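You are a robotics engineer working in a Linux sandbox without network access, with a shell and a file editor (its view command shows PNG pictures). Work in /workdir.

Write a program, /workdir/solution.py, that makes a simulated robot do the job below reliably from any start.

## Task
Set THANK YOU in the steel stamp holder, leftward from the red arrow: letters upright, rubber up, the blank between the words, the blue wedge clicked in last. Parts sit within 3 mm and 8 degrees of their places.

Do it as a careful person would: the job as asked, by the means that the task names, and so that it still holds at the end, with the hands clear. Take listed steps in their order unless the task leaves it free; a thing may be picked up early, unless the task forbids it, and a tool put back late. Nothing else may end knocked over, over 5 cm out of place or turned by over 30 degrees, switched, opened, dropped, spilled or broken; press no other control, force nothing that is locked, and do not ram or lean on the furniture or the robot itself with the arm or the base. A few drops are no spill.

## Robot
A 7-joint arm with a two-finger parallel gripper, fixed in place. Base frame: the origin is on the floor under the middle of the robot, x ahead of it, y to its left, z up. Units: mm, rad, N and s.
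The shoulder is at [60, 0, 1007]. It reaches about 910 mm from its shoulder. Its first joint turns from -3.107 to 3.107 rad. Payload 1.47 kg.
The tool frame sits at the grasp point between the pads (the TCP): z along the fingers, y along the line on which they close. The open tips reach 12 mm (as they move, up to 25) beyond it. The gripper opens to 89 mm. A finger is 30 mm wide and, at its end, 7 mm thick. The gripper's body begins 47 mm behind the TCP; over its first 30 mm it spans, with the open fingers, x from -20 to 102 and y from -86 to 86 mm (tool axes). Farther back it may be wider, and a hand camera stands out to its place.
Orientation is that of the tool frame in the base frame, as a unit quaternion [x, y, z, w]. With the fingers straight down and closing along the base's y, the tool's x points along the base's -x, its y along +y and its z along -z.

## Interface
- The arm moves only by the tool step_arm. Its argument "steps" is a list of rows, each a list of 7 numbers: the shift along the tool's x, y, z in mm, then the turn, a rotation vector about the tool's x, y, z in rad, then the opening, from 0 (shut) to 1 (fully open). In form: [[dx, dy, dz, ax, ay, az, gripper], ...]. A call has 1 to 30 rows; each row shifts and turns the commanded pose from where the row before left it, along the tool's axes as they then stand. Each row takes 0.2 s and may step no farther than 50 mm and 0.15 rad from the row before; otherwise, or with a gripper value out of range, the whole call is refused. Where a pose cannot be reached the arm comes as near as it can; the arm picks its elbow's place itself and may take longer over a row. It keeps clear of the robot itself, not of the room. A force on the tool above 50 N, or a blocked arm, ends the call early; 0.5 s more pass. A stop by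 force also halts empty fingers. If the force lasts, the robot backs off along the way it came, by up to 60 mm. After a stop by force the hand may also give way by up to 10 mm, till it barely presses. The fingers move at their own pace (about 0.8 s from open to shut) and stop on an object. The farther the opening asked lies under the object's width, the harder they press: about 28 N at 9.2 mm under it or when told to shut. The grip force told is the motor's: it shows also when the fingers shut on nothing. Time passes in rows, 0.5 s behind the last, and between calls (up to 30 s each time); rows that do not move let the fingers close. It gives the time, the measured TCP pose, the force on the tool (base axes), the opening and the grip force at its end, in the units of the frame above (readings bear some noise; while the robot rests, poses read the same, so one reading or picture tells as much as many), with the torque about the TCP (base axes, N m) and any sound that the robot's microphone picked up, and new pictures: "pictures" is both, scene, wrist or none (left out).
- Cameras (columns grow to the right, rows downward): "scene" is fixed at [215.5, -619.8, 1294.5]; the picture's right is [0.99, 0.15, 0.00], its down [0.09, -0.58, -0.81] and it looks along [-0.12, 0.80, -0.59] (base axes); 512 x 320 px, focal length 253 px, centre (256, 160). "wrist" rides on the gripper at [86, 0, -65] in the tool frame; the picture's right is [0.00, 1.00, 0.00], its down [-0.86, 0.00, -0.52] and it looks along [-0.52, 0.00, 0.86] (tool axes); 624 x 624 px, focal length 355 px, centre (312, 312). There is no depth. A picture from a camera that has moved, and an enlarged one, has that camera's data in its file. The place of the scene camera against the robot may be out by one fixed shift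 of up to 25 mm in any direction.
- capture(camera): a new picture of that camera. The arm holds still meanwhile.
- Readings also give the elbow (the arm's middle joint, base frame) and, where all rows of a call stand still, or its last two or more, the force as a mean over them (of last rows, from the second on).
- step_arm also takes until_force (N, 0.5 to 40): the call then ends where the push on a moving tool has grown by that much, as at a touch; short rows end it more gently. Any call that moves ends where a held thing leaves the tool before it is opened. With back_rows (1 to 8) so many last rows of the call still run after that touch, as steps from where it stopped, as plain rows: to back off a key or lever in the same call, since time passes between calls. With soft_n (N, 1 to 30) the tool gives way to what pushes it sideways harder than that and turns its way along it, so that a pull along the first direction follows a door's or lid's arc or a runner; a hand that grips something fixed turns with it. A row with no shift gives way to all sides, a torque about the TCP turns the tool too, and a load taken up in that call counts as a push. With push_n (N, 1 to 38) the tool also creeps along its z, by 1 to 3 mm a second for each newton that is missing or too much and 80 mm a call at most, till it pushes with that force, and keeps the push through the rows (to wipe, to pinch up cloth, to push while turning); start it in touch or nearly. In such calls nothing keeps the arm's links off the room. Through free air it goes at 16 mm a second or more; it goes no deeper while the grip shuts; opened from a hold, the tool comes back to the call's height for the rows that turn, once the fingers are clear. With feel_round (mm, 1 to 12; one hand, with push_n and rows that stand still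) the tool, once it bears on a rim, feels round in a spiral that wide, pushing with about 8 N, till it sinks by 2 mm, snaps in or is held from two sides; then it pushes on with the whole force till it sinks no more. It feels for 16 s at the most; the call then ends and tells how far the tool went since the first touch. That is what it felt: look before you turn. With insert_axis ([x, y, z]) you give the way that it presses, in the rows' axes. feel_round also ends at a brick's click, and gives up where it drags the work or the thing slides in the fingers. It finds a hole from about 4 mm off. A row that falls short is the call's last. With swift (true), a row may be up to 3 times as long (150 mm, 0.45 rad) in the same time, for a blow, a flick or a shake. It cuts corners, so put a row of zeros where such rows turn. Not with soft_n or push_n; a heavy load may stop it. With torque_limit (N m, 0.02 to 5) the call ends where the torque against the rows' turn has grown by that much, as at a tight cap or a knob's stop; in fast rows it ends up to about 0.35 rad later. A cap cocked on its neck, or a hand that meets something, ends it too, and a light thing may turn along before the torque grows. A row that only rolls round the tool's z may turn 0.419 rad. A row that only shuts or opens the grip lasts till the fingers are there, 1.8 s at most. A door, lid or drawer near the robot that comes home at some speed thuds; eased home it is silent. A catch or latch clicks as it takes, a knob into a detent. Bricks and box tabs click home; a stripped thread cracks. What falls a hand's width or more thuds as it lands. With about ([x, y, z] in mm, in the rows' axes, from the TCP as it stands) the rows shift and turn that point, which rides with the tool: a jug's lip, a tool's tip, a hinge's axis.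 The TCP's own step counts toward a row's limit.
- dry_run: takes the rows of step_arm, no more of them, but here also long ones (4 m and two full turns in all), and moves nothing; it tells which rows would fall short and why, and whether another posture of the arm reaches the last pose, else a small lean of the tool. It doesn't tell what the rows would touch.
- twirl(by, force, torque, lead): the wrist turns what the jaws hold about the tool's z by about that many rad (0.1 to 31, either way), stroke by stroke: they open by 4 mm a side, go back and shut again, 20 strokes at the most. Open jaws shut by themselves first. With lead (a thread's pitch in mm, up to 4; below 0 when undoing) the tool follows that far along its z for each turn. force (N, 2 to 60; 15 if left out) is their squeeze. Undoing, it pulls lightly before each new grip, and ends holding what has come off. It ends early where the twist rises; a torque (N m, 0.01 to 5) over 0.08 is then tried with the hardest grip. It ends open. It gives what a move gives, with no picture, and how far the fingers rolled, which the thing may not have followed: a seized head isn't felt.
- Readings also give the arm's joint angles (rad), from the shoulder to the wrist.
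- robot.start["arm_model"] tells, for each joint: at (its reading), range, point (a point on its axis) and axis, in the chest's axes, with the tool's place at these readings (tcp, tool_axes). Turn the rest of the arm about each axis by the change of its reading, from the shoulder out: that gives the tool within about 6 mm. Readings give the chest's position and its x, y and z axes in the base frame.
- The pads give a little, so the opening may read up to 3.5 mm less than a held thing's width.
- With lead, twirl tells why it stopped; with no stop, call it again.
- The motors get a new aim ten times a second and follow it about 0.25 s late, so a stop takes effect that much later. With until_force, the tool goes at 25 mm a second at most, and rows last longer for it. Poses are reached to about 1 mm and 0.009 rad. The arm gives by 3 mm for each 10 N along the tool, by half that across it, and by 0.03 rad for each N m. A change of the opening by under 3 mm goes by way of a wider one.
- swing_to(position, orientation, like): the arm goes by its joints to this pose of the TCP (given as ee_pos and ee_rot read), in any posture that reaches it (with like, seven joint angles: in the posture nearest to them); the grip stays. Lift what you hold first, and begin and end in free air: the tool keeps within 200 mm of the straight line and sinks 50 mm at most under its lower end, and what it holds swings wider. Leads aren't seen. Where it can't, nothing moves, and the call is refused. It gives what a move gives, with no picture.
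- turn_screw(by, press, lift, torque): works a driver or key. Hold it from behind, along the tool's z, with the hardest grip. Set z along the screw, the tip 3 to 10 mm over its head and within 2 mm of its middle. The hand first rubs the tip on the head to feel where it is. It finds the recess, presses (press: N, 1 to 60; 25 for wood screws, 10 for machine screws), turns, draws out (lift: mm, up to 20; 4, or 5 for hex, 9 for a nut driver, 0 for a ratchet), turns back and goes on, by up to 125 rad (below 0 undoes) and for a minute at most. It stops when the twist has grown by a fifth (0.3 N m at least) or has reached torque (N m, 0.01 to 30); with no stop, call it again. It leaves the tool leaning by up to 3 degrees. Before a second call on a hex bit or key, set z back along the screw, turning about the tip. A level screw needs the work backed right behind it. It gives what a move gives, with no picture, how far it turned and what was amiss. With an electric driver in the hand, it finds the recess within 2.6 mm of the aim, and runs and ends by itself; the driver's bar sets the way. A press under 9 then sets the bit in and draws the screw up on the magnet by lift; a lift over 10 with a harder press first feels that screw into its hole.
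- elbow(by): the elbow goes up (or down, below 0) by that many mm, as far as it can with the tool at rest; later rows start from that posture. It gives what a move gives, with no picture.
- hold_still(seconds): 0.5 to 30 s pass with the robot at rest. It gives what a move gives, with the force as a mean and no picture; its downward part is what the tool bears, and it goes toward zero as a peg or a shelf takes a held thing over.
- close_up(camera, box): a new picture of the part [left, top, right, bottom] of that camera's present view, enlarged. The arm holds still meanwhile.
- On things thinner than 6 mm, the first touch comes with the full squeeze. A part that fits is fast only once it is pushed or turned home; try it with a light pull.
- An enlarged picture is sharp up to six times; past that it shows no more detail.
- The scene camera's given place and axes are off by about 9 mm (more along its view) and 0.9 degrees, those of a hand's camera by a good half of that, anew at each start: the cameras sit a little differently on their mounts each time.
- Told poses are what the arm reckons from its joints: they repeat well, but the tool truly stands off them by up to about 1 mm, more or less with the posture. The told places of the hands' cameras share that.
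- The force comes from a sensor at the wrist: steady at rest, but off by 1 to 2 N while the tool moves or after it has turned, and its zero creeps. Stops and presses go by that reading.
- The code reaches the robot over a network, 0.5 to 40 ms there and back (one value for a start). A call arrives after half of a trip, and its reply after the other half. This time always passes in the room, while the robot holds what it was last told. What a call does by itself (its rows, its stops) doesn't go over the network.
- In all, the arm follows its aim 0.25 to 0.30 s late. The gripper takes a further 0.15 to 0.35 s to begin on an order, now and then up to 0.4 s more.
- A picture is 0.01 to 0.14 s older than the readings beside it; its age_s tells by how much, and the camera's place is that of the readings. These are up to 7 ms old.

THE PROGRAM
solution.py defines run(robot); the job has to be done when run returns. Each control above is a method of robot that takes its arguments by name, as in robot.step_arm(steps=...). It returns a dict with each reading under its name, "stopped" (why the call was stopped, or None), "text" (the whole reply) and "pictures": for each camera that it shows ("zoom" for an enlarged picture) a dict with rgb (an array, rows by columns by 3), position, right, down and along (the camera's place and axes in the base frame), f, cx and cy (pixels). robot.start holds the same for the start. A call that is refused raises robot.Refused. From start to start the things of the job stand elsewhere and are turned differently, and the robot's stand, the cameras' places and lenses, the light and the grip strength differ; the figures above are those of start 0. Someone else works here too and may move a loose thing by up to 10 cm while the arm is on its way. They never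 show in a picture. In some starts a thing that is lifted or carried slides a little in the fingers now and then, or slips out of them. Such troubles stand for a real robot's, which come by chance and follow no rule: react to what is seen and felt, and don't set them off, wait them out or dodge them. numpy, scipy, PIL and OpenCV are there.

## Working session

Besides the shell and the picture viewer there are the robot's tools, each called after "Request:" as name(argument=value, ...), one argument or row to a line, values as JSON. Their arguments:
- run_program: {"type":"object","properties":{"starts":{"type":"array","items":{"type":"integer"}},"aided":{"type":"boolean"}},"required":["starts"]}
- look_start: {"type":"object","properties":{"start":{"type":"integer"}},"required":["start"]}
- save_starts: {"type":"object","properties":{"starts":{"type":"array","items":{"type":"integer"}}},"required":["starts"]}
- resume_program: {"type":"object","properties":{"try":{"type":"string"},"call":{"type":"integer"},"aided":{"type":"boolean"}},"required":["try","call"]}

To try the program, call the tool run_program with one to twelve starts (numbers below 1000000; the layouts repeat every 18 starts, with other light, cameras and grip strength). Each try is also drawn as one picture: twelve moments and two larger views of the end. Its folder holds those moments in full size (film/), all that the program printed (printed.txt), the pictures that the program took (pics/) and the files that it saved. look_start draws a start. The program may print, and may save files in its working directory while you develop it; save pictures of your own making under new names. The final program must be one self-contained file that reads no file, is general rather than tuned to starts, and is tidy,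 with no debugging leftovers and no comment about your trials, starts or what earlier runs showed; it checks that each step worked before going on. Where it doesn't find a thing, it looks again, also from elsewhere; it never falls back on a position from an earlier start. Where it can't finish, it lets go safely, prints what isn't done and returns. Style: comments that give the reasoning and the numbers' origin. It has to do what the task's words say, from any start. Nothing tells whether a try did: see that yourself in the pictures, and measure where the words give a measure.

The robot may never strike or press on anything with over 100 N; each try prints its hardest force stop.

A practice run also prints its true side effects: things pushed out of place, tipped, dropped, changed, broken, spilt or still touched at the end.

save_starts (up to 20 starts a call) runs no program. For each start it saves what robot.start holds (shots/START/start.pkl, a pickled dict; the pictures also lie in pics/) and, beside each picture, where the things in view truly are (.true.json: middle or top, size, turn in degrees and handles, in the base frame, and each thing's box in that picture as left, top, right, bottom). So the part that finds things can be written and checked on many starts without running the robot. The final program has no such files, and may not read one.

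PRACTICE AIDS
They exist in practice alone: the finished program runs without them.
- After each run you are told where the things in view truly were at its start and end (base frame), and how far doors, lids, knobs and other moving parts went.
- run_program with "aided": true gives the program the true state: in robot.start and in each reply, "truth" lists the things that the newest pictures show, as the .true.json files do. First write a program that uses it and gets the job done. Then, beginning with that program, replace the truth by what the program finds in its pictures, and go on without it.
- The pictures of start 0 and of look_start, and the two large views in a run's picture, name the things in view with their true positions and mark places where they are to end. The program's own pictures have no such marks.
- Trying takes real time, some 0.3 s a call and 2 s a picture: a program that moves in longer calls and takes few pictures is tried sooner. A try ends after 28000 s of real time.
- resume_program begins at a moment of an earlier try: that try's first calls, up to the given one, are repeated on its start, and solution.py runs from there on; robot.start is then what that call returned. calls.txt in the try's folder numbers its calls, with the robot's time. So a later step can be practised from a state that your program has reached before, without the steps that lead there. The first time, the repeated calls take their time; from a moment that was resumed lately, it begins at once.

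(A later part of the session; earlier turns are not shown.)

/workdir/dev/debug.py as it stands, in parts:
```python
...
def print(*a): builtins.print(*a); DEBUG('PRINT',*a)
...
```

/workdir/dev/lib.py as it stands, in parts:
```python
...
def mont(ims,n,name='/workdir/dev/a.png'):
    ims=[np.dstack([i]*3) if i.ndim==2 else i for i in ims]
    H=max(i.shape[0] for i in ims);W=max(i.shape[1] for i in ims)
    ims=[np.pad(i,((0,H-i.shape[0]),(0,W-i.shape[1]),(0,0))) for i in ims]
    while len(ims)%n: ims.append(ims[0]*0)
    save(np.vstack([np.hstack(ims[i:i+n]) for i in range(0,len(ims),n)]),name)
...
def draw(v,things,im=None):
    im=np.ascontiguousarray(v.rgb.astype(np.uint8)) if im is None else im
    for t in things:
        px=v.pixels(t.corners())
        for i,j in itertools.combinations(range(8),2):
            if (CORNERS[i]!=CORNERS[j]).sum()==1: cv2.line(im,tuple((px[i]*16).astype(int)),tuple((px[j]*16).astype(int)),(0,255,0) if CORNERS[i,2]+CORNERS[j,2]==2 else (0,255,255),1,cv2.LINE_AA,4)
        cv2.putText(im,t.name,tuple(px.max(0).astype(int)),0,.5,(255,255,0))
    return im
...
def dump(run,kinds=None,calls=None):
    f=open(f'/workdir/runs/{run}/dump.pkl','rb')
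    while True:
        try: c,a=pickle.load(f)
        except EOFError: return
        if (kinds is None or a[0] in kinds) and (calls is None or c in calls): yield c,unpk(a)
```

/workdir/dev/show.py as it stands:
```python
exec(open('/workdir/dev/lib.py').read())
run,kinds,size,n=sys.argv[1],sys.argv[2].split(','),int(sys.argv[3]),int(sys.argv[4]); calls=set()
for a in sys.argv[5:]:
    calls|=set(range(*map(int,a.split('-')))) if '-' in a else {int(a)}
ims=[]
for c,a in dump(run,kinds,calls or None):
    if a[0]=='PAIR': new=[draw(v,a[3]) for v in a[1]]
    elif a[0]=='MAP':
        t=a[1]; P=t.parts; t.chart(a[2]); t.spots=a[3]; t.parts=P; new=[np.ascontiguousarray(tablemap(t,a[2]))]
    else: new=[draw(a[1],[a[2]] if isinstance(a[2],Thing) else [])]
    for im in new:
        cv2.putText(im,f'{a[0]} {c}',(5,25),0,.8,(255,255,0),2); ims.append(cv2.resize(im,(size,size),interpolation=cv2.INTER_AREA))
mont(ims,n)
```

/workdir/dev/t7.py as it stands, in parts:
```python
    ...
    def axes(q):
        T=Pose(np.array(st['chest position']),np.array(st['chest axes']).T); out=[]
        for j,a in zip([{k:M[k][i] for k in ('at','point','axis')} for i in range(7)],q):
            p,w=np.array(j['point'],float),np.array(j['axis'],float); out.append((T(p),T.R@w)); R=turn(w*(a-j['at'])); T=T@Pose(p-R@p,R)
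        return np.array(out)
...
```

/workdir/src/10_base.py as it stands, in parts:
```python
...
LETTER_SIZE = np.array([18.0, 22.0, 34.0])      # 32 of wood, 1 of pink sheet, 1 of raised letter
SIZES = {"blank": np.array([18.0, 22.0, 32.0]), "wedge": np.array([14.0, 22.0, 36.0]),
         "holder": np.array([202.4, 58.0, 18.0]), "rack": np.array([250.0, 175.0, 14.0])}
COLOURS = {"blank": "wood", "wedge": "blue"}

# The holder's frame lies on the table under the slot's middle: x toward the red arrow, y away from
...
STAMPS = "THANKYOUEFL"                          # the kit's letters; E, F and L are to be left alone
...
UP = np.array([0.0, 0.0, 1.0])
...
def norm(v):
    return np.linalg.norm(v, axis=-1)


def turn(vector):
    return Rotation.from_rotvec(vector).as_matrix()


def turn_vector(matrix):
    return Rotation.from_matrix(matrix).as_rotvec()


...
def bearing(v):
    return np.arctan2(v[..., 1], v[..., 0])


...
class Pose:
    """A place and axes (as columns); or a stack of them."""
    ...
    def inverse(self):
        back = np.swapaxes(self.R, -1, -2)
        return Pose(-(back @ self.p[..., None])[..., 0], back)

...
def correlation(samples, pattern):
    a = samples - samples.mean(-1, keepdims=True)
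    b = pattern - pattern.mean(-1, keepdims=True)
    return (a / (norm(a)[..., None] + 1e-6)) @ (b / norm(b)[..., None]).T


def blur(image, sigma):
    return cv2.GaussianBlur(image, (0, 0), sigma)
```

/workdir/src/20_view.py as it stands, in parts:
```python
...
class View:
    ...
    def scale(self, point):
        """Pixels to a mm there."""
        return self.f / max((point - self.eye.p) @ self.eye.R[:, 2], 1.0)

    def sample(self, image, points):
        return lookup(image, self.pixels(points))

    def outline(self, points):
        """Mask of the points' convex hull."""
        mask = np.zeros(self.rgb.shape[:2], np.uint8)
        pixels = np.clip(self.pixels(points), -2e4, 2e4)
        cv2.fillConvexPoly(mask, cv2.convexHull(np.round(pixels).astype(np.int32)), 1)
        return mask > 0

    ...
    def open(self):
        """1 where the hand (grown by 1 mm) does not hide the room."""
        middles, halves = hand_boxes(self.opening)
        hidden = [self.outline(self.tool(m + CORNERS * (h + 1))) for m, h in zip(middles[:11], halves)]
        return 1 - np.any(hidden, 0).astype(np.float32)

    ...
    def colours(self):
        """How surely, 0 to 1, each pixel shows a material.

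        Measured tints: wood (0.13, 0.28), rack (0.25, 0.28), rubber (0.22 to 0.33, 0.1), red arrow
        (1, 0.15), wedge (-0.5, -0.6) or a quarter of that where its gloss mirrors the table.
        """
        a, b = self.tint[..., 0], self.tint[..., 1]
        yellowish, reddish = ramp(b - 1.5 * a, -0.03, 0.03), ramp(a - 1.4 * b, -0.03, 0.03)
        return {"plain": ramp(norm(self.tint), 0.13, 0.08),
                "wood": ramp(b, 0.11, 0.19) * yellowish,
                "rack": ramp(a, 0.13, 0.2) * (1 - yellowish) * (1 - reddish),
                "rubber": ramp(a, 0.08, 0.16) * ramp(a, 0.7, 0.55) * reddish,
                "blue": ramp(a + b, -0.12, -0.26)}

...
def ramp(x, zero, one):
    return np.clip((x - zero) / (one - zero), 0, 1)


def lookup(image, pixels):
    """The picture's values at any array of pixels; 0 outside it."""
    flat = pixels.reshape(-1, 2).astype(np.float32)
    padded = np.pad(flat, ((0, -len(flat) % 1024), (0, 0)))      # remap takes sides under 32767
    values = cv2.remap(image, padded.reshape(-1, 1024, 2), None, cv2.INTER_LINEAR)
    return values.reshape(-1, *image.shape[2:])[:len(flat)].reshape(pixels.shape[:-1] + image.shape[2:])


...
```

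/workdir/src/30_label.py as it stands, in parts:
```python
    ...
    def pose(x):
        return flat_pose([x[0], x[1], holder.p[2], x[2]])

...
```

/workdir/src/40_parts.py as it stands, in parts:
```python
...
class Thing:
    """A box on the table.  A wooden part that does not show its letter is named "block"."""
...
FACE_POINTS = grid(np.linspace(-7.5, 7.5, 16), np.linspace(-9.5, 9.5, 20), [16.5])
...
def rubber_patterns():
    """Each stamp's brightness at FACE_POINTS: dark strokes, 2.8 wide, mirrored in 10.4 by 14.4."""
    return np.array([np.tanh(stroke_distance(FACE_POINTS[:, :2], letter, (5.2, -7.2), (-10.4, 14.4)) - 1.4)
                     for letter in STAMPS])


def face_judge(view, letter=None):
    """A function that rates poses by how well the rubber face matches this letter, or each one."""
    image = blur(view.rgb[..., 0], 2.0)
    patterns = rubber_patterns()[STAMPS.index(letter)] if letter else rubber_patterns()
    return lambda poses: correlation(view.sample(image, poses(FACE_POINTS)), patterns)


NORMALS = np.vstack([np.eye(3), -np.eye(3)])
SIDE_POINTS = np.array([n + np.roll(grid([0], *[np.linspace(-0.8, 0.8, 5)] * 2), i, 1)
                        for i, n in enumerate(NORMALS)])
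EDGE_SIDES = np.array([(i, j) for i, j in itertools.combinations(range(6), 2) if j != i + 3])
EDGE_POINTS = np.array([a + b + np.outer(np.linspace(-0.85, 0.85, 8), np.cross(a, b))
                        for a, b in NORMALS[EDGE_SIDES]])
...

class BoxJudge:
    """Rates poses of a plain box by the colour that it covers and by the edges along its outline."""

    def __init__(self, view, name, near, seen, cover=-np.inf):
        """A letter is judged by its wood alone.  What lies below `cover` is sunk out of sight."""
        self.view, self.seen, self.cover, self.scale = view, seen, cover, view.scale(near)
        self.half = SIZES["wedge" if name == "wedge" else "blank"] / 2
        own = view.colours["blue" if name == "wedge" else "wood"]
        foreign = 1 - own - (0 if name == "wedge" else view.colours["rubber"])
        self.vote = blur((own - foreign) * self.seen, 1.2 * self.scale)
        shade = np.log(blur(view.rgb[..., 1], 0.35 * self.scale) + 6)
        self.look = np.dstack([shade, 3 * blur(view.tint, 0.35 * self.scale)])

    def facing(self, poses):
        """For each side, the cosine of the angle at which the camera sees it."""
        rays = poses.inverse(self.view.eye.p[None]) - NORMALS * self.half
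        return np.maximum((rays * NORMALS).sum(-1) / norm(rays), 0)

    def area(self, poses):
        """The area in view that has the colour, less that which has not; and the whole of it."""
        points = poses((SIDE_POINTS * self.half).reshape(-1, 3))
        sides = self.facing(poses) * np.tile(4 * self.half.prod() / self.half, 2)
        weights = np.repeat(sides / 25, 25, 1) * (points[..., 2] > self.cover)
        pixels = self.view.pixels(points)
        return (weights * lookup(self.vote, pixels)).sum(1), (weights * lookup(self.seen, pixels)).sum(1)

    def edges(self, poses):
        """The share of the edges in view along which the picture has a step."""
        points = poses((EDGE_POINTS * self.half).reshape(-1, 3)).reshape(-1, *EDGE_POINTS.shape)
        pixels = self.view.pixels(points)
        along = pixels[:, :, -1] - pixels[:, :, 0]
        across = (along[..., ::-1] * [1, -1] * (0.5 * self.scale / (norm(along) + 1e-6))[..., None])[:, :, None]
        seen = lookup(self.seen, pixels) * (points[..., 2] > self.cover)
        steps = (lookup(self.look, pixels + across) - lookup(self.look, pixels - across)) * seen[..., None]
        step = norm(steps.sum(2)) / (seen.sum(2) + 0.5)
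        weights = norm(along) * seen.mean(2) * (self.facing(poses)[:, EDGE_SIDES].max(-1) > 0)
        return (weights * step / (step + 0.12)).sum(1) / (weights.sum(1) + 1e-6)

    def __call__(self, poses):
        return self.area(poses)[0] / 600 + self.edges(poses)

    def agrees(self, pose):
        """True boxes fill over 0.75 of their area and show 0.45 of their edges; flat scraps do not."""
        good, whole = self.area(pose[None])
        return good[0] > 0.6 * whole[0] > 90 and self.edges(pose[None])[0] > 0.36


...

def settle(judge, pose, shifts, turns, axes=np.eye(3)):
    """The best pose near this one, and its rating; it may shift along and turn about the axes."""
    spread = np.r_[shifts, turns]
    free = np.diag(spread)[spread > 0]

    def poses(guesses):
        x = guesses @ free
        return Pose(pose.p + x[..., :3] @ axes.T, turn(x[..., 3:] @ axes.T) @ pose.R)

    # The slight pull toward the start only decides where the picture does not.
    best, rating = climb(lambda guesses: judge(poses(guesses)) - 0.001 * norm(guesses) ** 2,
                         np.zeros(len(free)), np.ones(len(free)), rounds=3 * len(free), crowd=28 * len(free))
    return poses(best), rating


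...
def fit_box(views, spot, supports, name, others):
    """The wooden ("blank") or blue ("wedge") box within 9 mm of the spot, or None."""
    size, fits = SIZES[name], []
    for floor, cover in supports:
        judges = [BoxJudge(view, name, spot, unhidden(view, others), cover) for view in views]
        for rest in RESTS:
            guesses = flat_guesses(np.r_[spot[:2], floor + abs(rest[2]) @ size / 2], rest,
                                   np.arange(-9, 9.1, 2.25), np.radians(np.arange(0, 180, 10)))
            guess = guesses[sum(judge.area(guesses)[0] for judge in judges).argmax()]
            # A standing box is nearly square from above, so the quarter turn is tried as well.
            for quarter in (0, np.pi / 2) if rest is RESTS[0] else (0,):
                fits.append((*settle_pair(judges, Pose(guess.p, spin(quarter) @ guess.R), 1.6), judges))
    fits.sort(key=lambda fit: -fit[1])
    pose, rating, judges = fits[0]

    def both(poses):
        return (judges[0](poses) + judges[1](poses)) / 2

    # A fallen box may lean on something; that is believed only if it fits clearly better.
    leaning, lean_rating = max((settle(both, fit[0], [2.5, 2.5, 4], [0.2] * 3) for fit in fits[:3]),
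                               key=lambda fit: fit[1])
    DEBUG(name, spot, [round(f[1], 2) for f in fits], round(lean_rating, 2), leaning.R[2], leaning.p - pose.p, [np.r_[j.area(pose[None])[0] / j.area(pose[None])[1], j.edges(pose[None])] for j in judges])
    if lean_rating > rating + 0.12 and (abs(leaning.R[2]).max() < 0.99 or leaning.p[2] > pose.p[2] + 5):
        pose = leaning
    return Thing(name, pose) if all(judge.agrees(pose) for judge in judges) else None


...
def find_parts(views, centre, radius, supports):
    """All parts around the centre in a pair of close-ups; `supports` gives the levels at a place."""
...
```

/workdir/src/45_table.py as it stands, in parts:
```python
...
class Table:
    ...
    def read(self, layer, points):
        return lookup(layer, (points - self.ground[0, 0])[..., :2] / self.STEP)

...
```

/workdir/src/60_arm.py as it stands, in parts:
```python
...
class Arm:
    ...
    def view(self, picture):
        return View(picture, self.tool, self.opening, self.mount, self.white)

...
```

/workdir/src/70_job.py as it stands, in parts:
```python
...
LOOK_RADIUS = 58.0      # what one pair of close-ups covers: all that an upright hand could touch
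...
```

View /workdir/dev/a.png

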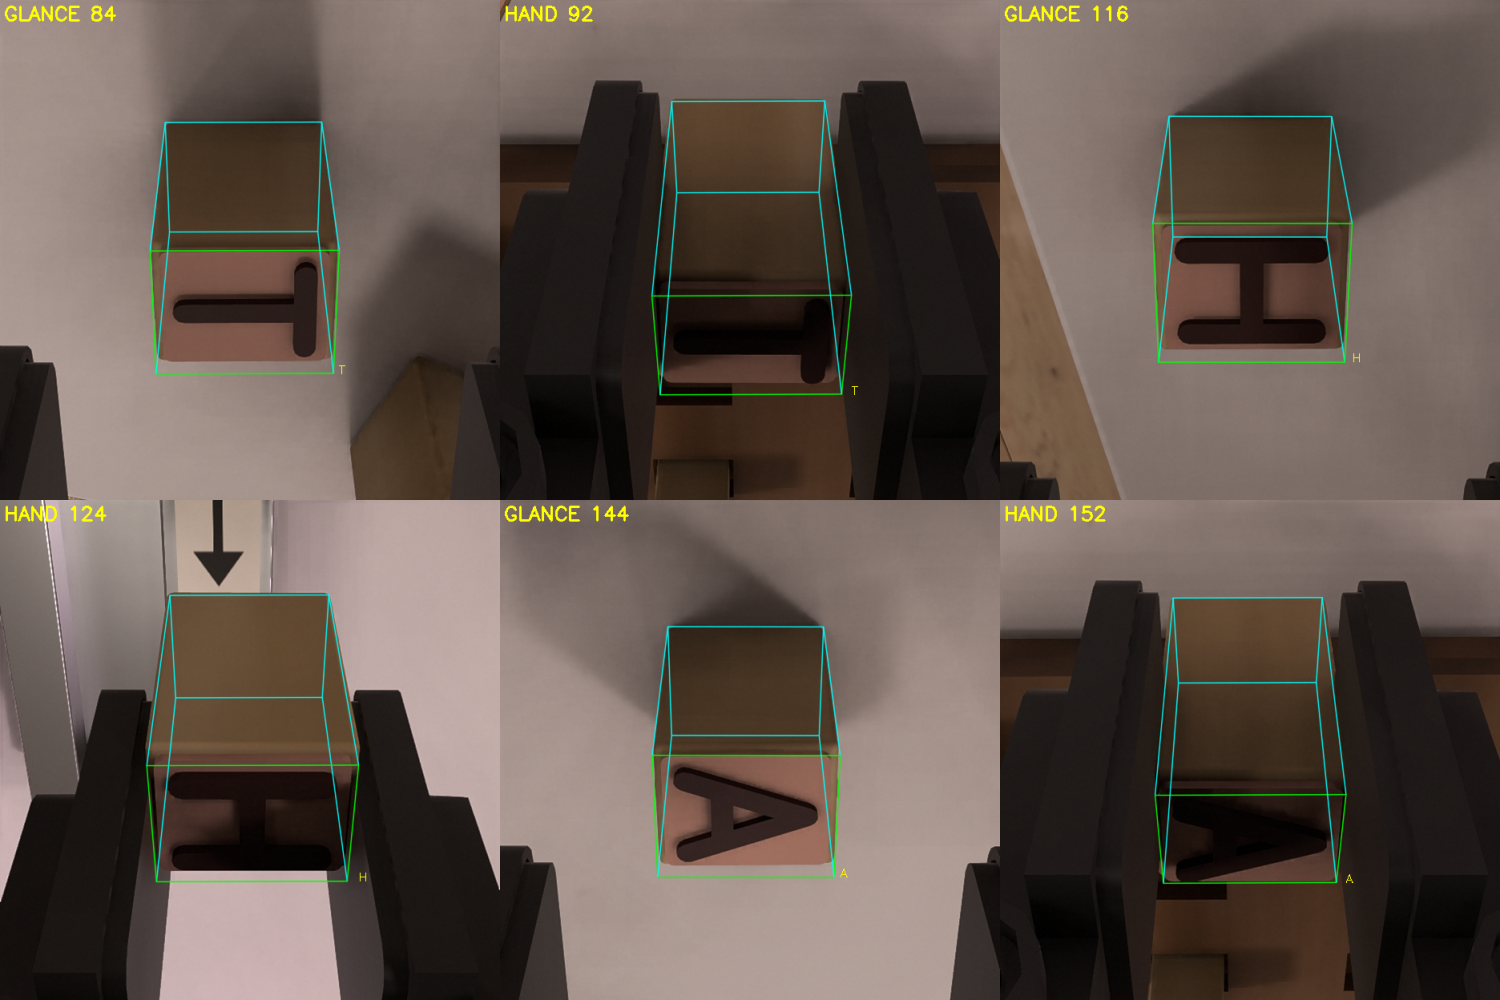

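```bash
cd /workdir && cat > dev/t11.py <<'EOF'
exec(open('/workdir/dev/lib.py').read())
exp={92:([-2.34,-0.21,1.51],1.13),124:([-1.23,.47,2.45],1.5),152:([-4.54,-.34,4.61],4.22)}
class BJ(BoxJudge):
    r=1.0; w=0.5; k=0.12
    def edges(self, poses):
        normals = NORMALS[EDGE_SIDES]
        rays = poses.inverse(self.view.eye.p[None]) - normals.sum(1) * self.half
        outward = (abs((rays[:, :, None] * normals).sum(-1, keepdims=True)) * normals[:, ::-1]).sum(2)
        local = EDGE_POINTS * (self.half - self.r) + (self.r * outward / norm(outward)[..., None])[:, :, None]
        points = poses(local.reshape(len(local), -1, 3)).reshape(local.shape)
        pixels = self.view.pixels(points)
        along = pixels[:, :, -1] - pixels[:, :, 0]
        across = (along[..., ::-1] * [1, -1] * (self.w * self.scale / (norm(along) + 1e-6))[..., None])[:, :, None]
        seen = lookup(self.seen, pixels) * (points[..., 2] > self.cover)
        steps = (lookup(self.look, pixels + across) - lookup(self.look, pixels - across)) * seen[..., None]
        step = norm(steps.sum(2)) / (seen.sum(2) + 0.5)
        weights = norm(along) * seen.mean(2) * (self.facing(poses)[:, EDGE_SIDES].max(-1) > 0)
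        return (weights * step / (step + self.k)).sum(1) / (weights.sum(1) + 1e-6)
ims=[]
for c,a in dump('012_start6',['HAND']):
    v,part=a[1],a[2]; T=v.tool.R
    e=Pose(part.pose.p-T@exp[c][0],turn(-np.radians(exp[c][1])*T[:,1])@part.pose.R)
    ims.append(draw(v,[replace(part,pose=e),Thing('blank',e@Pose(-UP,np.eye(3)))],np.ascontiguousarray((255*(v.rgb/255)**.5).astype(np.uint8))))
    wood=Pose(-UP,np.eye(3))
    img=np.log(blur(v.rgb[...,0],2.)+6); pat=rubber_patterns()[STAMPS.index(part.name)]
    face=lambda P:correlation(v.sample(img,P(FACE_POINTS)),pat)
    b=BJ(v,part.name,e.p,np.ones_like(v.open))
    def rep(n,j):
        p,r=settle(j,e,[2,.4,2],[0,.08,0],T); p,r=settle(j,p,[.6,.2,.6],[0,.03,0],T)
        print(c,n,(p.p-e.p)@T,np.degrees(turn_vector(p.R@e.R.T)@T)[1].round(1),round(r,3),j(e[None]).round(3))
    rep('face',face)
    for r in (0.01,1,1.5):
        b.r=r
        rep(f'edges {r}',lambda P:b.edges(P@wood))
        rep(f'edges+face {r}',lambda P:b.edges(P@wood)+.5*face(P))
        rep(f'all {r}',lambda P:b(P@wood)+.5*face(P))
mont(ims,3)
EOF
python dev/t11.py
```

```text
92 face [-0.72 -0.36 -0.26] -4.6 0.796 [0.76]
92 edges 0.01 [-1.2  -0.3   0.25] 0.8 0.806 [0.72]
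92 edges+face 0.01 [-0.92 -0.31  0.32] -1.4 1.157 [1.1]
92 all 0.01 [-4.02 -0.17  4.12] 3.5 1.848 [1.77]
92 edges 1 [ 0.08 -0.3  -0.96] 0.5 0.798 [0.72]
92 edges+face 1 [ 0.4  -0.32 -0.97] -1.8 1.12 [1.1]
92 all 1 [-3.99 -0.17  4.36] 4.4 1.833 [1.76]
92 edges 1.5 [-1.19 -0.31 -0.73] 15.1 0.808 [0.71]
92 edges+face 1.5 [-1.39 -0.28  2.1 ] 2.4 1.114 [1.09]
92 all 1.5 [-3.9  -0.15  4.39] 4.7 1.834 [1.75]
124 face [0.78 0.57 0.69] 1.9 0.71 [0.43]
124 edges 0.01 [-1.64  0.4   2.46] 7.2 0.852 [0.77]
124 edges+face 0.01 [-0.58  0.46  1.88] 1.7 1.193 [0.99]
124 all 0.01 [-1.25  0.47  2.53] 1.7 1.811 [1.56]
124 edges 1 [-0.3   0.35  0.81] 7.0 0.858 [0.77]
124 edges+face 1 [0.15 0.52 1.25] 2.1 1.186 [0.98]
124 all 1 [-0.71  0.5   2.05] 1.9 1.794 [1.56]
124 edges 1.5 [0.31 0.36 0.08] 6.8 0.861 [0.74]
124 edges+face 1.5 [0.5  0.51 0.9 ] 2.1 1.175 [0.95]
124 all 1.5 [-0.39  0.5   1.72] 2.0 1.774 [1.52]
152 face [ 0.87 -0.42 -0.25] -0.8 0.845 [0.78]
152 edges 0.01 [-1.16 -0.35  0.32] 1.1 0.81 [0.72]
152 edges+face 0.01 [-2.57 -0.45  2.8 ] 1.7 1.195 [1.11]
152 all 0.01 [-4.51 -0.36  4.66] 4.1 1.963 [1.8]
152 edges 1 [-1.45 -0.38  1.53] 3.2 0.805 [0.76]
152 edges+face 1 [-1.3  -0.44  1.72] 1.4 1.2 [1.14]
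152 all 1 [-3.62 -0.35  3.87] 3.8 1.951 [1.83]
152 edges 1.5 [-0.83 -0.38  1.03] 3.2 0.807 [0.76]
152 edges+face 1.5 [-0.73 -0.44  1.27] 1.5 1.203 [1.15]
152 all 1.5 [-3.13 -0.35  3.45] 3.7 1.943 [1.84]
```

View /workdir/dev/a.png

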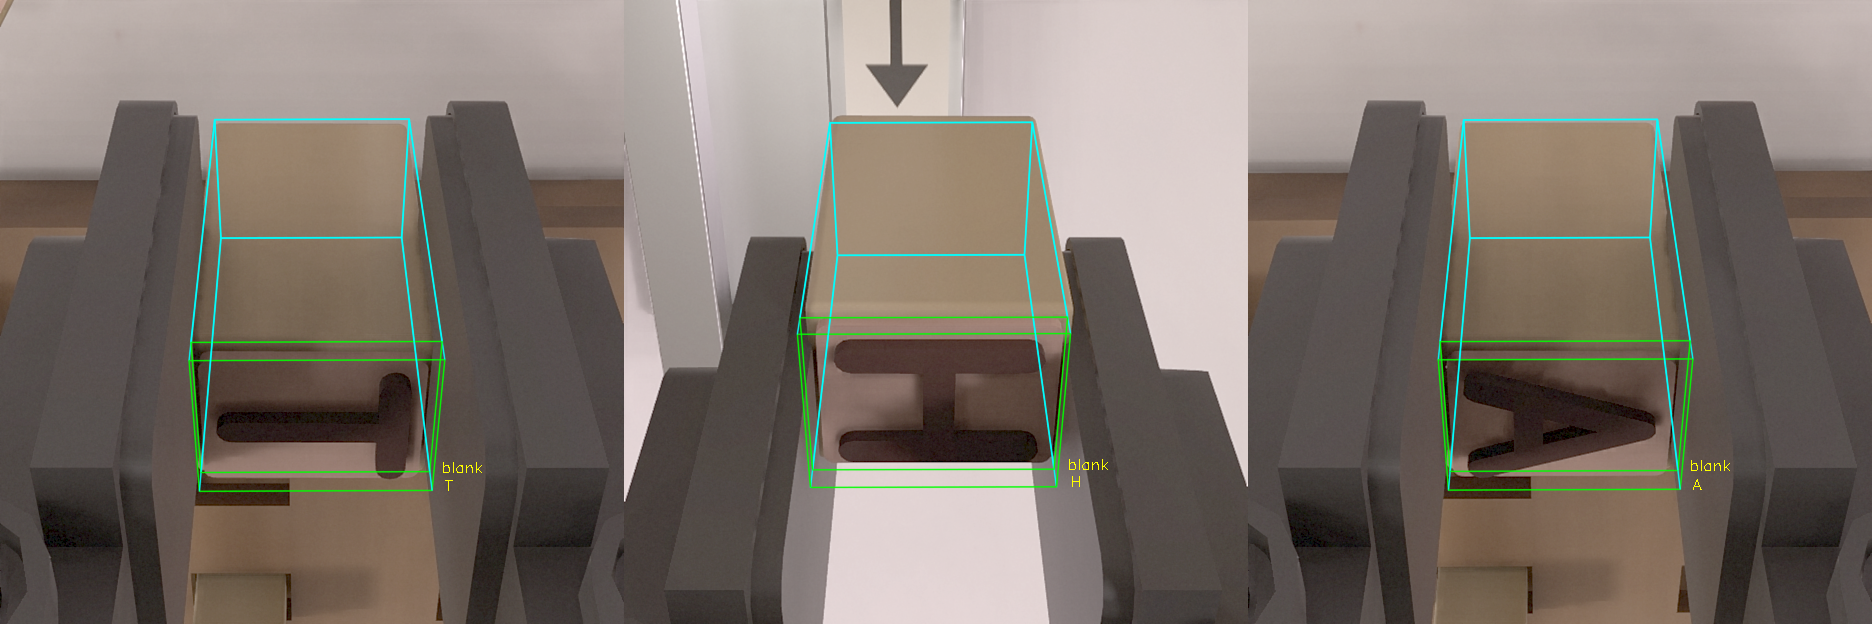

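```bash
cd /workdir && grep -n "PAIR\|MAP" runs/012_start6/dbg.txt | head -24 | cut -c1-220; python dev/show.py 012_start6 PAIR,MAP 700 2 29 53 184
```

```text
18:[29] MAP 73
22:[33] PAIR   [798.79 101.35 758.2 ] K[776.1  57.7 775.2]y-133u1.00 N[802.9  92.7 775.2]y141u1.00 wedge[816.8 127.9 765.2]y138u0.00 
26:[37] PAIR   [680.12  -5.98 758.2 ] U[693.5 -16.2 775.2]y11u1.00 Y[658.5  12.8 775.2]y35u1.00 
29:[41] PAIR   [662.79 239.35 758.2 ] E[657.7 191.1 783.2]y-45u1.00 L[668.1 268.9 783.2]y-45u1.00 
32:[45] PAIR   [773.45  54.69 758.2 ] K[776.5  57.2 775.2]y-133u1.00 N[803.4  92.3 775.2]y-39u1.00 
37:[49] PAIR   [581.45  84.69 758.2 ] blank[581.3  84.8 774.2]y47u1.00 
44:[53] PAIR   [850.12 271.35 758.2 ] wedge[814.5 253.3 752.6]y92u0.17 block[863.9 279.2 759.2]y-148u-0.01 
49:[57] PAIR   [469.45 200.69 758.2 ] T[469.3 251.  775.2]y-120u1.00 H[472.8 196.4 775.2]y-57u1.00 
51:[61] PAIR   [657.45 188.69 758.2 ] E[658.3 190.4 783.2]y-45u1.00 
53:[65] PAIR   [547.45 218.69 758.2 ] F[546.4 214.7 783.2]y-45u1.00 
55:[69] PAIR   [499.45 300.69 758.2 ] A[498.  299.5 775.2]y-165u1.00 
56:[73] PAIR   [335.45 274.69 758.2 ]  
58:[77] PAIR   [407.45 332.69 758.2 ] O[408.1 330.5 775.2]y-30u1.00 
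62:[81] PAIR   [469.33 250.96 758.2 ] A[498.9 299.4 775.2]y-165u1.00 T[468.9 250.6 775.2]y-120u1.00 H[472.3 196.1 775.2]y123u1.00 
88:[109] PAIR   [535.93 377.05 758.2 ] T[548.3 364.6 781.2]y-45u1.00 
94:[113] PAIR   [472.32 196.06 758.2 ] H[472.8 195.9 775.2]y123u1.00 
116:[137] PAIR   [534.87 376.2  758.2 ] H[535.9 377.2 781.2]y135u1.00 T[549.1 363.9 781.2]y-46u1.00 
119:[141] PAIR   [498.91 299.4  758.2 ] A[498.3 299.5 775.2]y-165u1.00 
141:[165] PAIR   [535.48 376.64 758.2 ] H[535.2 377.2 781.2]y135u1.00 T[548.4 363.8 781.2]y-46u1.00 A[520.6 391.8 781.2]y-45u1.00 
146:[169] PAIR   [520.62 391.81 758.2 ] H[535.2 377.4 781.2]y-45u1.00 T[548.4 364.1 781.2]y-46u1.00 A[520.6 392.  781.2]y-45u1.00 
151:[184] MAP 132
160:[188] PAIR   [794.79 318.02 758.2 ] wedge[780.1 320.5 755.3]y-143u-0.08 block[805.9 326.4 767.3]y25u0.08 block[860.2 280.9 762.3]y-110u-0.28 
163:[192] PAIR   [811.45 128.69 758.2 ] N[802.6  90.1 775.2]y141u1.00 wedge[816.6 125.2 765.2]y139u0.00 
166:[196] PAIR   [451.45 172.69 758.2 ]  
     rack [657.99 189.27   2.35] 2.4200306
     rack [657.2  191.4    2.35] 2.4388762
```

View /workdir/dev/a.png

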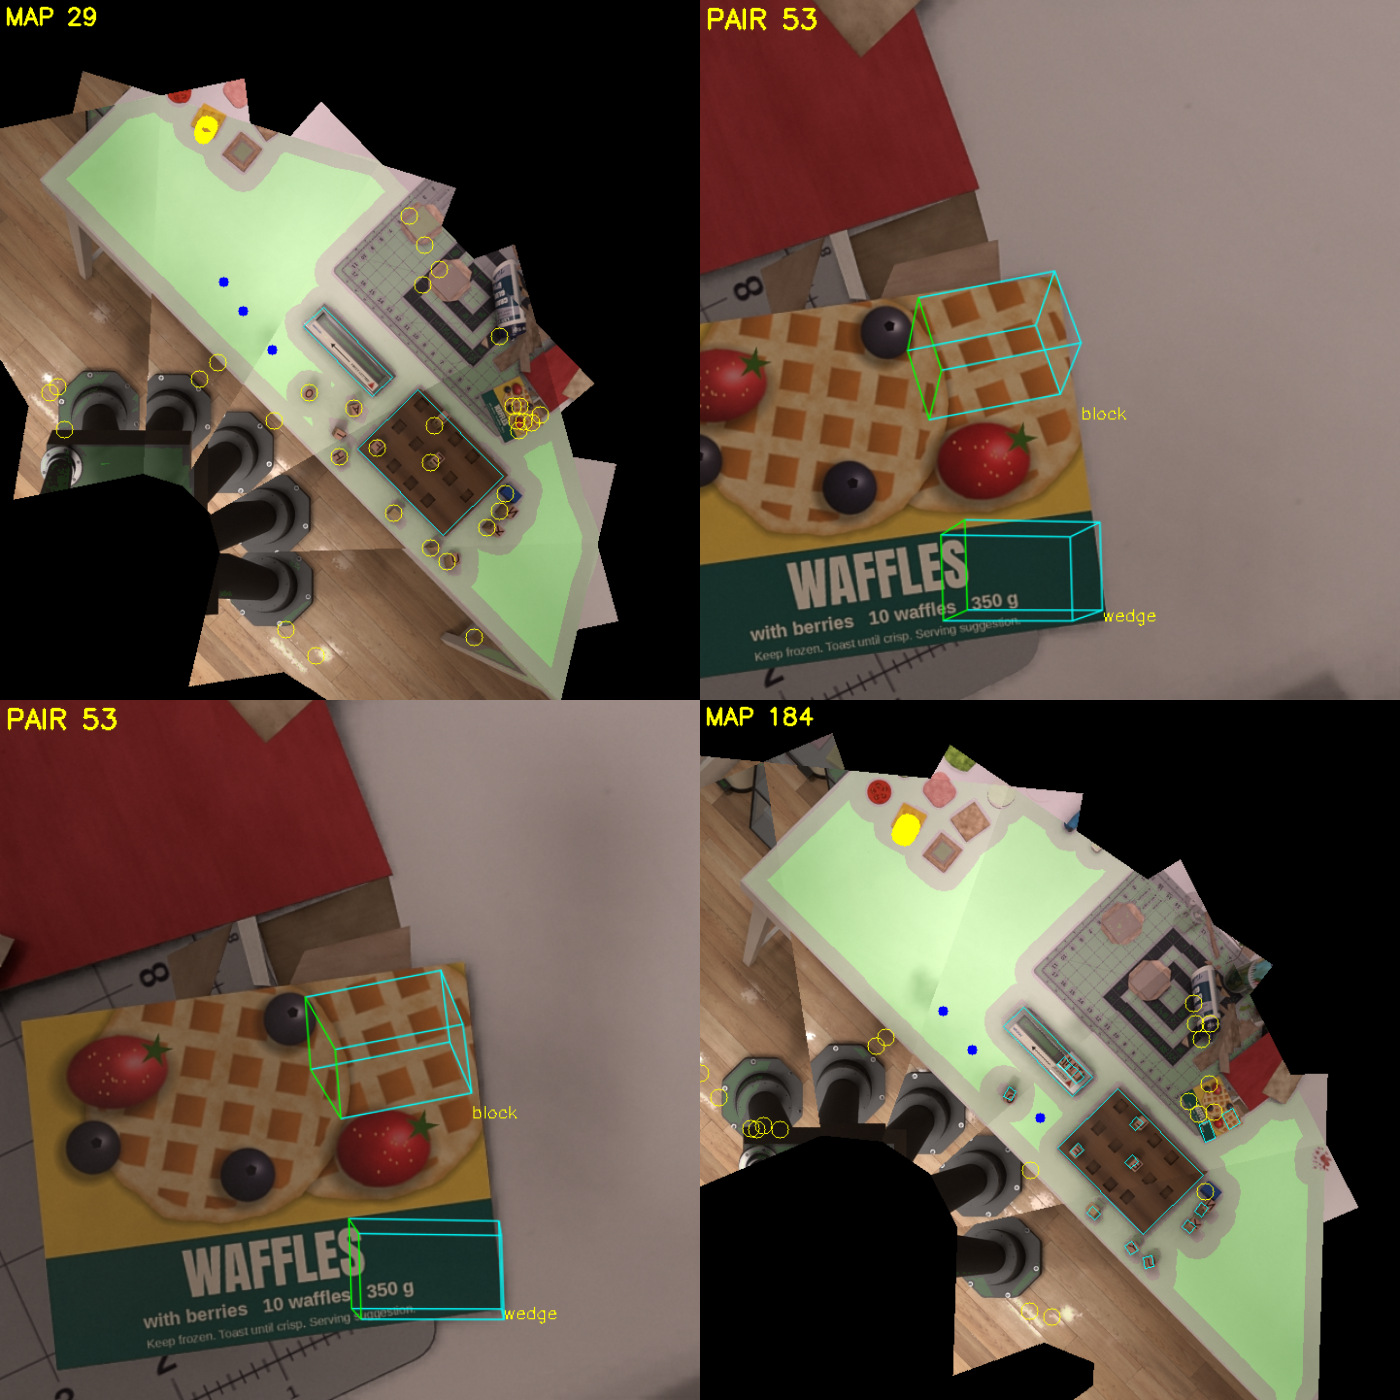

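```bash
cd /workdir && python - <<'EOF'
import re
def sub(f,a,b):
    s=open(f).read(); assert s.count(a)==1,(f,a,s.count(a)); open(f,'w').write(s.replace(a,b))
open('dev/ed.py','w').write('''def sub(f,a,b):
    f='/workdir/src/'+f; s=open(f).read(); assert s.count(a)==1,(f,a,s.count(a)); open(f,'w').write(s.replace(a,b))
''')
sub('src/10_base.py','COLOURS = {"blank": "wood", "wedge": "blue"}\n','ROUNDING = 1.0                                  # radius of a part\'s edges\n')
sub('src/20_view.py','"wood": ramp(b, 0.11, 0.19) * yellowish,','"wood": ramp(b, 0.11, 0.19) * ramp(b, 0.6, 0.48) * yellowish,')
sub('src/20_view.py','"blue": ramp(a + b, -0.12, -0.26)}','"blue": ramp(a + b, -0.12, -0.26) * ramp(0.4 * a - b, -0.03, 0.03)}')
sub('src/40_parts.py','''        points = poses((EDGE_POINTS * self.half).reshape(-1, 3)).reshape(-1, *EDGE_POINTS.shape)
        pixels''','''        # A rounded edge is seen where the ray grazes it.
        normals = NORMALS[EDGE_SIDES]
        rays = poses.inverse(self.view.eye.p[None]) - normals.sum(1) * self.half
        outward = (abs((rays[:, :, None] * normals).sum(-1, keepdims=True)) * normals[:, ::-1]).sum(2, keepdims=True)
        points = EDGE_POINTS * (self.half - ROUNDING) + ROUNDING * outward / norm(outward)[..., None]
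        points = poses(points.reshape(len(points), -1, 3)).reshape(points.shape)
        pixels''')
EOF
cat dev/t5.py; cat > dev/t12.py <<'EOF'
exec(open('/workdir/dev/lib.py').read())
# tints of the faces of found parts
for c,a in dump('012_start6',['HAND','GLANCE','PAIR'],{84,92,116,124,144,152,172,207,33,49,53}):
    vs=a[1] if a[0]=='PAIR' else [a[1]]; parts=a[3] if a[0]=='PAIR' else [a[2]]
    for v in vs[:1]:
      for p in parts:
        out=[]
        for i,n in enumerate(NORMALS):
            pts=p.pose(SIDE_POINTS[i]*p.size/2); ray=v.eye.p-pts.mean(0)
            if (p.pose.R@n)@ray>0.2*norm(ray):
                t=v.sample(v.tint,pts); out.append((i,np.percentile(t,[15,85],axis=0).T.ravel(),{k[:2]:round(float(v.sample(im,pts).mean()),1) for k,im in v.colours.items() if v.sample(im,pts).mean()>.1}))
        print(c,p.name,*out)
EOF
python dev/t12.py
```

```text
exec(open('/workdir/dev/lib.py').read())
for run in sys.argv[1:]:
    d,mount,holder,white=setup(run); z=holder.p[2]
    L=[l for l in d['log'] if isinstance(l['tag'],tuple)]
    T={short(n):t for n,t in d['truth'].items() if short(n)}
    r=d['truth']['letter stamp rack']; rack=Thing('rack',flat_pose([*r['centre'],np.radians(r['yaw'])]))
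    H=Thing('holder',Pose(holder(HOLDER_MIDDLE),holder.R))
    def supports(p): return [(z+8.4,z+14),(z+14,z)] if rack.gap(p)<0 else [(z+6,z+18),(z+18,z)] if H.gap(p)<0 else [(z,z-1)]
    for a,b in zip(L[::2],L[1::2]):
        views=[mk(l,mount,white) for l in (a,b)]; c=np.r_[a['tag'][1][:2],z]; t0=time.time()
        P=find_parts(views,c,62,supports)
        for p in P:
            t=min(T.items(),key=lambda t:norm(t[1]['centre']-p.pose.p))
            print(p.name,t[0],p.pose.p-t[1]['centre'],round(np.degrees(wrap(bearing(p.pose.R[:,0])-np.radians(t[1]['yaw']))),1),t[1]['tilt'])
        print('--',[n for n,t in T.items() if norm((t['centre']-c)[:2])<60],round(time.time()-t0,1))
33 K (2, array([0.2 , 0.36, 0.1 , 0.16]), {'ra': 0.1, 'ru': 0.8})
33 N (1, array([0.12, 0.13, 0.23, 0.27]), {'wo': 1.0}) (2, array([0.16, 0.39, 0.11, 0.19]), {'ru': 0.8})
33 wedge (1, array([-0.2 , -0.08, -0.39, -0.27]), {'bl': 0.9}) (3, array([-0.49, -0.45, -0.59, -0.57]), {'bl': 1.0})
49 blank (2, array([0.1 , 0.12, 0.25, 0.29]), {'wo': 1.0}) (3, array([0.09, 0.14, 0.17, 0.28]), {'wo': 0.9})
53 wedge (2, array([-0.77, -0.03,  0.08,  0.11]), {'pl': 0.2}) (3, array([-0.83, -0.78,  0.08,  0.1 ]), {})
53 block (1, array([0.11, 0.42, 0.3 , 0.68]), {'wo': 0.7}) (2, array([0.13, 0.41, 0.33, 0.66]), {'wo': 0.7}) (3, array([0.12, 0.45, 0.31, 0.73]), {'wo': 0.6})
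84 T (2, array([0.05, 0.23, 0.02, 0.11]), {'pl': 0.2, 'ru': 0.8}) (3, array([0.17, 0.19, 0.29, 0.32]), {'wo': 1.0})
92 T (2, array([0.27, 0.42, 0.11, 0.29]), {'ra': 0.2, 'ru': 0.8}) (3, array([0.16, 0.18, 0.28, 0.3 ]), {'wo': 1.0})
116 H (0, array([0.13, 0.16, 0.25, 0.32]), {'wo': 1.0}) (2, array([0.12, 0.39, 0.05, 0.14]), {'ru': 0.9})
124 H (0, array([0.15, 0.17, 0.31, 0.36]), {'wo': 1.0}) (2, array([ 0.09,  0.44, -0.01,  0.22]), {'pl': 0.2, 'ra': 0.1, 'ru': 0.7})
144 A (2, array([0.07, 0.23, 0.02, 0.11]), {'pl': 0.2, 'ru': 0.8}) (3, array([0.17, 0.18, 0.3 , 0.33]), {'wo': 1.0})
152 A (2, array([0.24, 0.41, 0.09, 0.17]), {'ru': 1.0}) (3, array([0.16, 0.18, 0.3 , 0.31]), {'wo': 1.0})
172 A (0, array([0.26, 0.46, 0.09, 0.37]), {'wo': 0.2, 'ru': 0.8}) (2, array([0.29, 0.43, 0.08, 0.11]), {'ru': 1.0})
207 N (0, array([0.12, 0.14, 0.23, 0.27]), {'wo': 0.9}) (2, array([0.23, 0.24, 0.1 , 0.12]), {'ru': 1.0})
```

```bash
cd /workdir && python - <<'EOF'
exec(open('dev/ed.py').read())
sub('20_view.py','ramp(b, 0.6, 0.48)','ramp(b, 0.54, 0.44)')
s=open('src/40_parts.py').read()
a=s.index('class BoxJudge:'); b=s.index('def settle(judge')
new='''class BoxJudge:
    """Rates poses of a part by the colour that it covers and by the edges along its outline."""

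    def __init__(self, view, name, near, seen, cover=-np.inf):
        """A letter counts as its wood and its rubber face.  What lies below `cover` is out of sight."""
        self.view, self.seen, self.cover, self.scale = view, seen, cover, view.scale(near)
        self.half = SIZES["wedge" if name == "wedge" else "blank"] / 2
        self.middle = self.half - SIZES.get(name, LETTER_SIZE) / 2
        self.face = face_judge(view, name) if name in list(STAMPS) else lambda poses: 0
        own = view.colours["blue" if name == "wedge" else "wood"]
        self.coloured = own if name == "wedge" else own + view.colours["rubber"]
        self.vote = blur((own + self.coloured - 1) * seen, 1.2 * self.scale)
        shade = np.log(blur(view.rgb[..., 1], 0.35 * self.scale) + 6)
        self.look = np.dstack([shade, 3 * blur(view.tint, 0.35 * self.scale)])

    def rays(self, poses, points):
        """From these points of the box to the camera, in the box's axes."""
        return poses.inverse(self.view.eye.p[None]) - self.middle - points * self.half

    def facing(self, poses):
        """For each side, the cosine of the angle at which the camera sees it."""
        rays = self.rays(poses, NORMALS)
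        return np.maximum((rays * NORMALS).sum(-1) / norm(rays), 0)

    def area(self, poses, image):
        """The image summed over what the box covers, in square mm."""
        points = poses(self.middle + (SIDE_POINTS * self.half).reshape(-1, 3))
        sides = self.facing(poses) * np.tile(4 * self.half.prod() / self.half, 2)
        weights = np.repeat(sides / 25, 25, 1) * (points[..., 2] > self.cover)
        return (weights * self.view.sample(image, points)).sum(1)

    def edges(self, poses):
        """The share of the edges in view along which the picture has a step."""
        normals = NORMALS[EDGE_SIDES]
        # A rounded edge is seen where the ray grazes it.
        slopes = abs((self.rays(poses, normals.sum(1))[:, :, None] * normals).sum(-1, keepdims=True))
        outward = (slopes * normals[:, ::-1]).sum(2, keepdims=True)
        points = self.middle + EDGE_POINTS * (self.half - ROUNDING) + ROUNDING * outward / norm(outward)[..., None]
        points = poses(points.reshape(len(points), -1, 3)).reshape(points.shape)
        pixels = self.view.pixels(points)
        along = pixels[:, :, -1] - pixels[:, :, 0]
        across = (along[..., ::-1] * [1, -1] * (0.5 * self.scale / (norm(along) + 1e-6))[..., None])[:, :, None]
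        seen = lookup(self.seen, pixels) * (points[..., 2] > self.cover)
        steps = (lookup(self.look, pixels + across) - lookup(self.look, pixels - across)) * seen[..., None]
        step = norm(steps.sum(2)) / (seen.sum(2) + 0.5)
        weights = norm(along) * seen.mean(2) * (self.facing(poses)[:, EDGE_SIDES].max(-1) > 0)
        return (weights * step / (step + 0.12)).sum(1) / (weights.sum(1) + 1e-6)

    def lines(self, poses):
        return self.edges(poses) + 0.5 * self.face(poses)

    def __call__(self, poses):
        return self.area(poses, self.vote) / 600 + self.lines(poses)

    def fill(self, pose):
        """The share of its area that has its colours; out of sight it gets the benefit of the doubt."""
        good, whole = (self.area(pose[None], image)[0] for image in (self.coloured * self.seen, self.seen))
        return (good + 20) / (whole + 20)

    def agrees(self, pose):
        """True boxes fill over 0.87 of their area and show 0.45 of their edges; flat scraps do not."""
        return self.area(pose[None], self.seen)[0] > 150 and self.fill(pose) > 0.8 and self.edges(pose[None])[0] > 0.4


'''
s=s[:a]+new+s[b:]
open('src/40_parts.py','w').write(s)
sub('40_parts.py','image = blur(view.rgb[..., 0], 2.0)','image = np.log(blur(view.rgb[..., 0], 2.0) + 12)')
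sub('40_parts.py','''    def both(poses):
        return (judges[0](poses) + judges[1](poses)) / 2
''','''    def both(poses):
        sunk = min(supports)[0] - poses.p[:, 2] + abs(poses.R[:, 2]) @ size / 2
        return (judges[0](poses) + judges[1](poses)) / 2 - 0.1 * np.maximum(sunk - 1, 0)
''')
sub('40_parts.py','[np.r_[j.area(pose[None])[0] / j.area(pose[None])[1], j.edges(pose[None])] for j in judges])','[np.r_[j.fill(q), j.edges(q[None])] for q in (pose, leaning) for j in judges])')
EOF
cat > dev/t13.py <<'EOF'
exec(open('/workdir/dev/lib.py').read())
# re-run find_parts on dumped pairs
calls=set()
for a in sys.argv[2:]: calls|=set(range(*map(int,a.split('-')))) if '-' in a else {int(a)}
sh=lambda x:f'{x.name}{x.pose.p.round(1)}y{np.degrees(bearing(x.pose.R[:,0])):.0f}u{x.pose.R[2,2]:.2f}'
ims=[]
for c,a in dump(sys.argv[1],['PAIR'],calls or None):
    t0=time.time(); P=find_parts(a[1],a[2],LOOK_RADIUS,a[4].supports)
    print(c,'NEW',*map(sh,P),round(time.time()-t0,1)); print(c,'OLD',*map(sh,a[3]))
    ims+=[draw(v,P) for v in a[1]]
mont(ims[:6],2)
EOF
python dev/t13.py 012_start6 33 49 53 188 192 165; python dev/t5.py 009_start7 009_start3 011_start6 011_start8 > /tmp/t5.txt; grep -v "^ " /tmp/t5.txt | awk '{printf "%s%s", $0, (/^--/ ? "\n" : " | ")}' | sed 's/  */ /g'; grep -v "letter" /tmp/t5.txt | grep "^ " | sed 's/  */ /g'
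```

```text
     letter [775.79  58.35 758.2 ] [('K', 0.955), ('A', 0.704), ('Y', 0.733)]
     letter [802.79  92.35 758.2 ] [('N', 0.955), ('A', 0.728), ('Y', 0.72)]
K K [ 0.04 -0.91 -0.08] -0.3 0 | Y Y [ 0.48 -1.12 -0.08] -0.3 0 | -- ['K', 'Y'] 0.4Traceback (most recent call last):
  File "/workdir/dev/t13.py", line 8, in <module>
    t0=time.time(); P=find_parts(a[1],a[2],LOOK_RADIUS,a[4].supports)
                      ~~~~~~~~~~^^^^^^^^^^^^^^^^^^^^^^^^^^^^^^^^^^^^^
  File "/workdir/src/40_parts.py", line 256, in find_parts
    parts += filter(None, [fit_box(views, spot, supports(spot), "wedge", parts)])
                           ~~~~~~~^^^^^^^^^^^^^^^^^^^^^^^^^^^^^^^^^^^^^^^^^^^^^
  File "/workdir/src/40_parts.py", line 181, in fit_box
    guess = guesses[sum(judge.area(guesses)[0] for judge in judges).argmax()]
                    ~~~^^^^^^^^^^^^^^^^^^^^^^^^^^^^^^^^^^^^^^^^^^^^
  File "/workdir/src/40_parts.py", line 181, in <genexpr>
    guess = guesses[sum(judge.area(guesses)[0] for judge in judges).argmax()]
                        ~~~~~~~~~~^^^^^^^^^
TypeError: BoxJudge.area() missing 1 required positional argument: 'image'
Traceback (most recent call last):
  File "/workdir/dev/t5.py", line 11, in <module>
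    P=find_parts(views,c,62,supports)
  File "/workdir/src/40_parts.py", line 256, in find_parts
    parts += filter(None, [fit_box(views, spot, supports(spot), "wedge", parts)])
                           ~~~~~~~^^^^^^^^^^^^^^^^^^^^^^^^^^^^^^^^^^^^^^^^^^^^^
  File "/workdir/src/40_parts.py", line 181, in fit_box
    guess = guesses[sum(judge.area(guesses)[0] for judge in judges).argmax()]
                    ~~~^^^^^^^^^^^^^^^^^^^^^^^^^^^^^^^^^^^^^^^^^^^^
  File "/workdir/src/40_parts.py", line 181, in <genexpr>
    guess = guesses[sum(judge.area(guesses)[0] for judge in judges).argmax()]
                        ~~~~~~~~~~^^^^^^^^^
TypeError: BoxJudge.area() missing 1 required positional argument: 'image'
```

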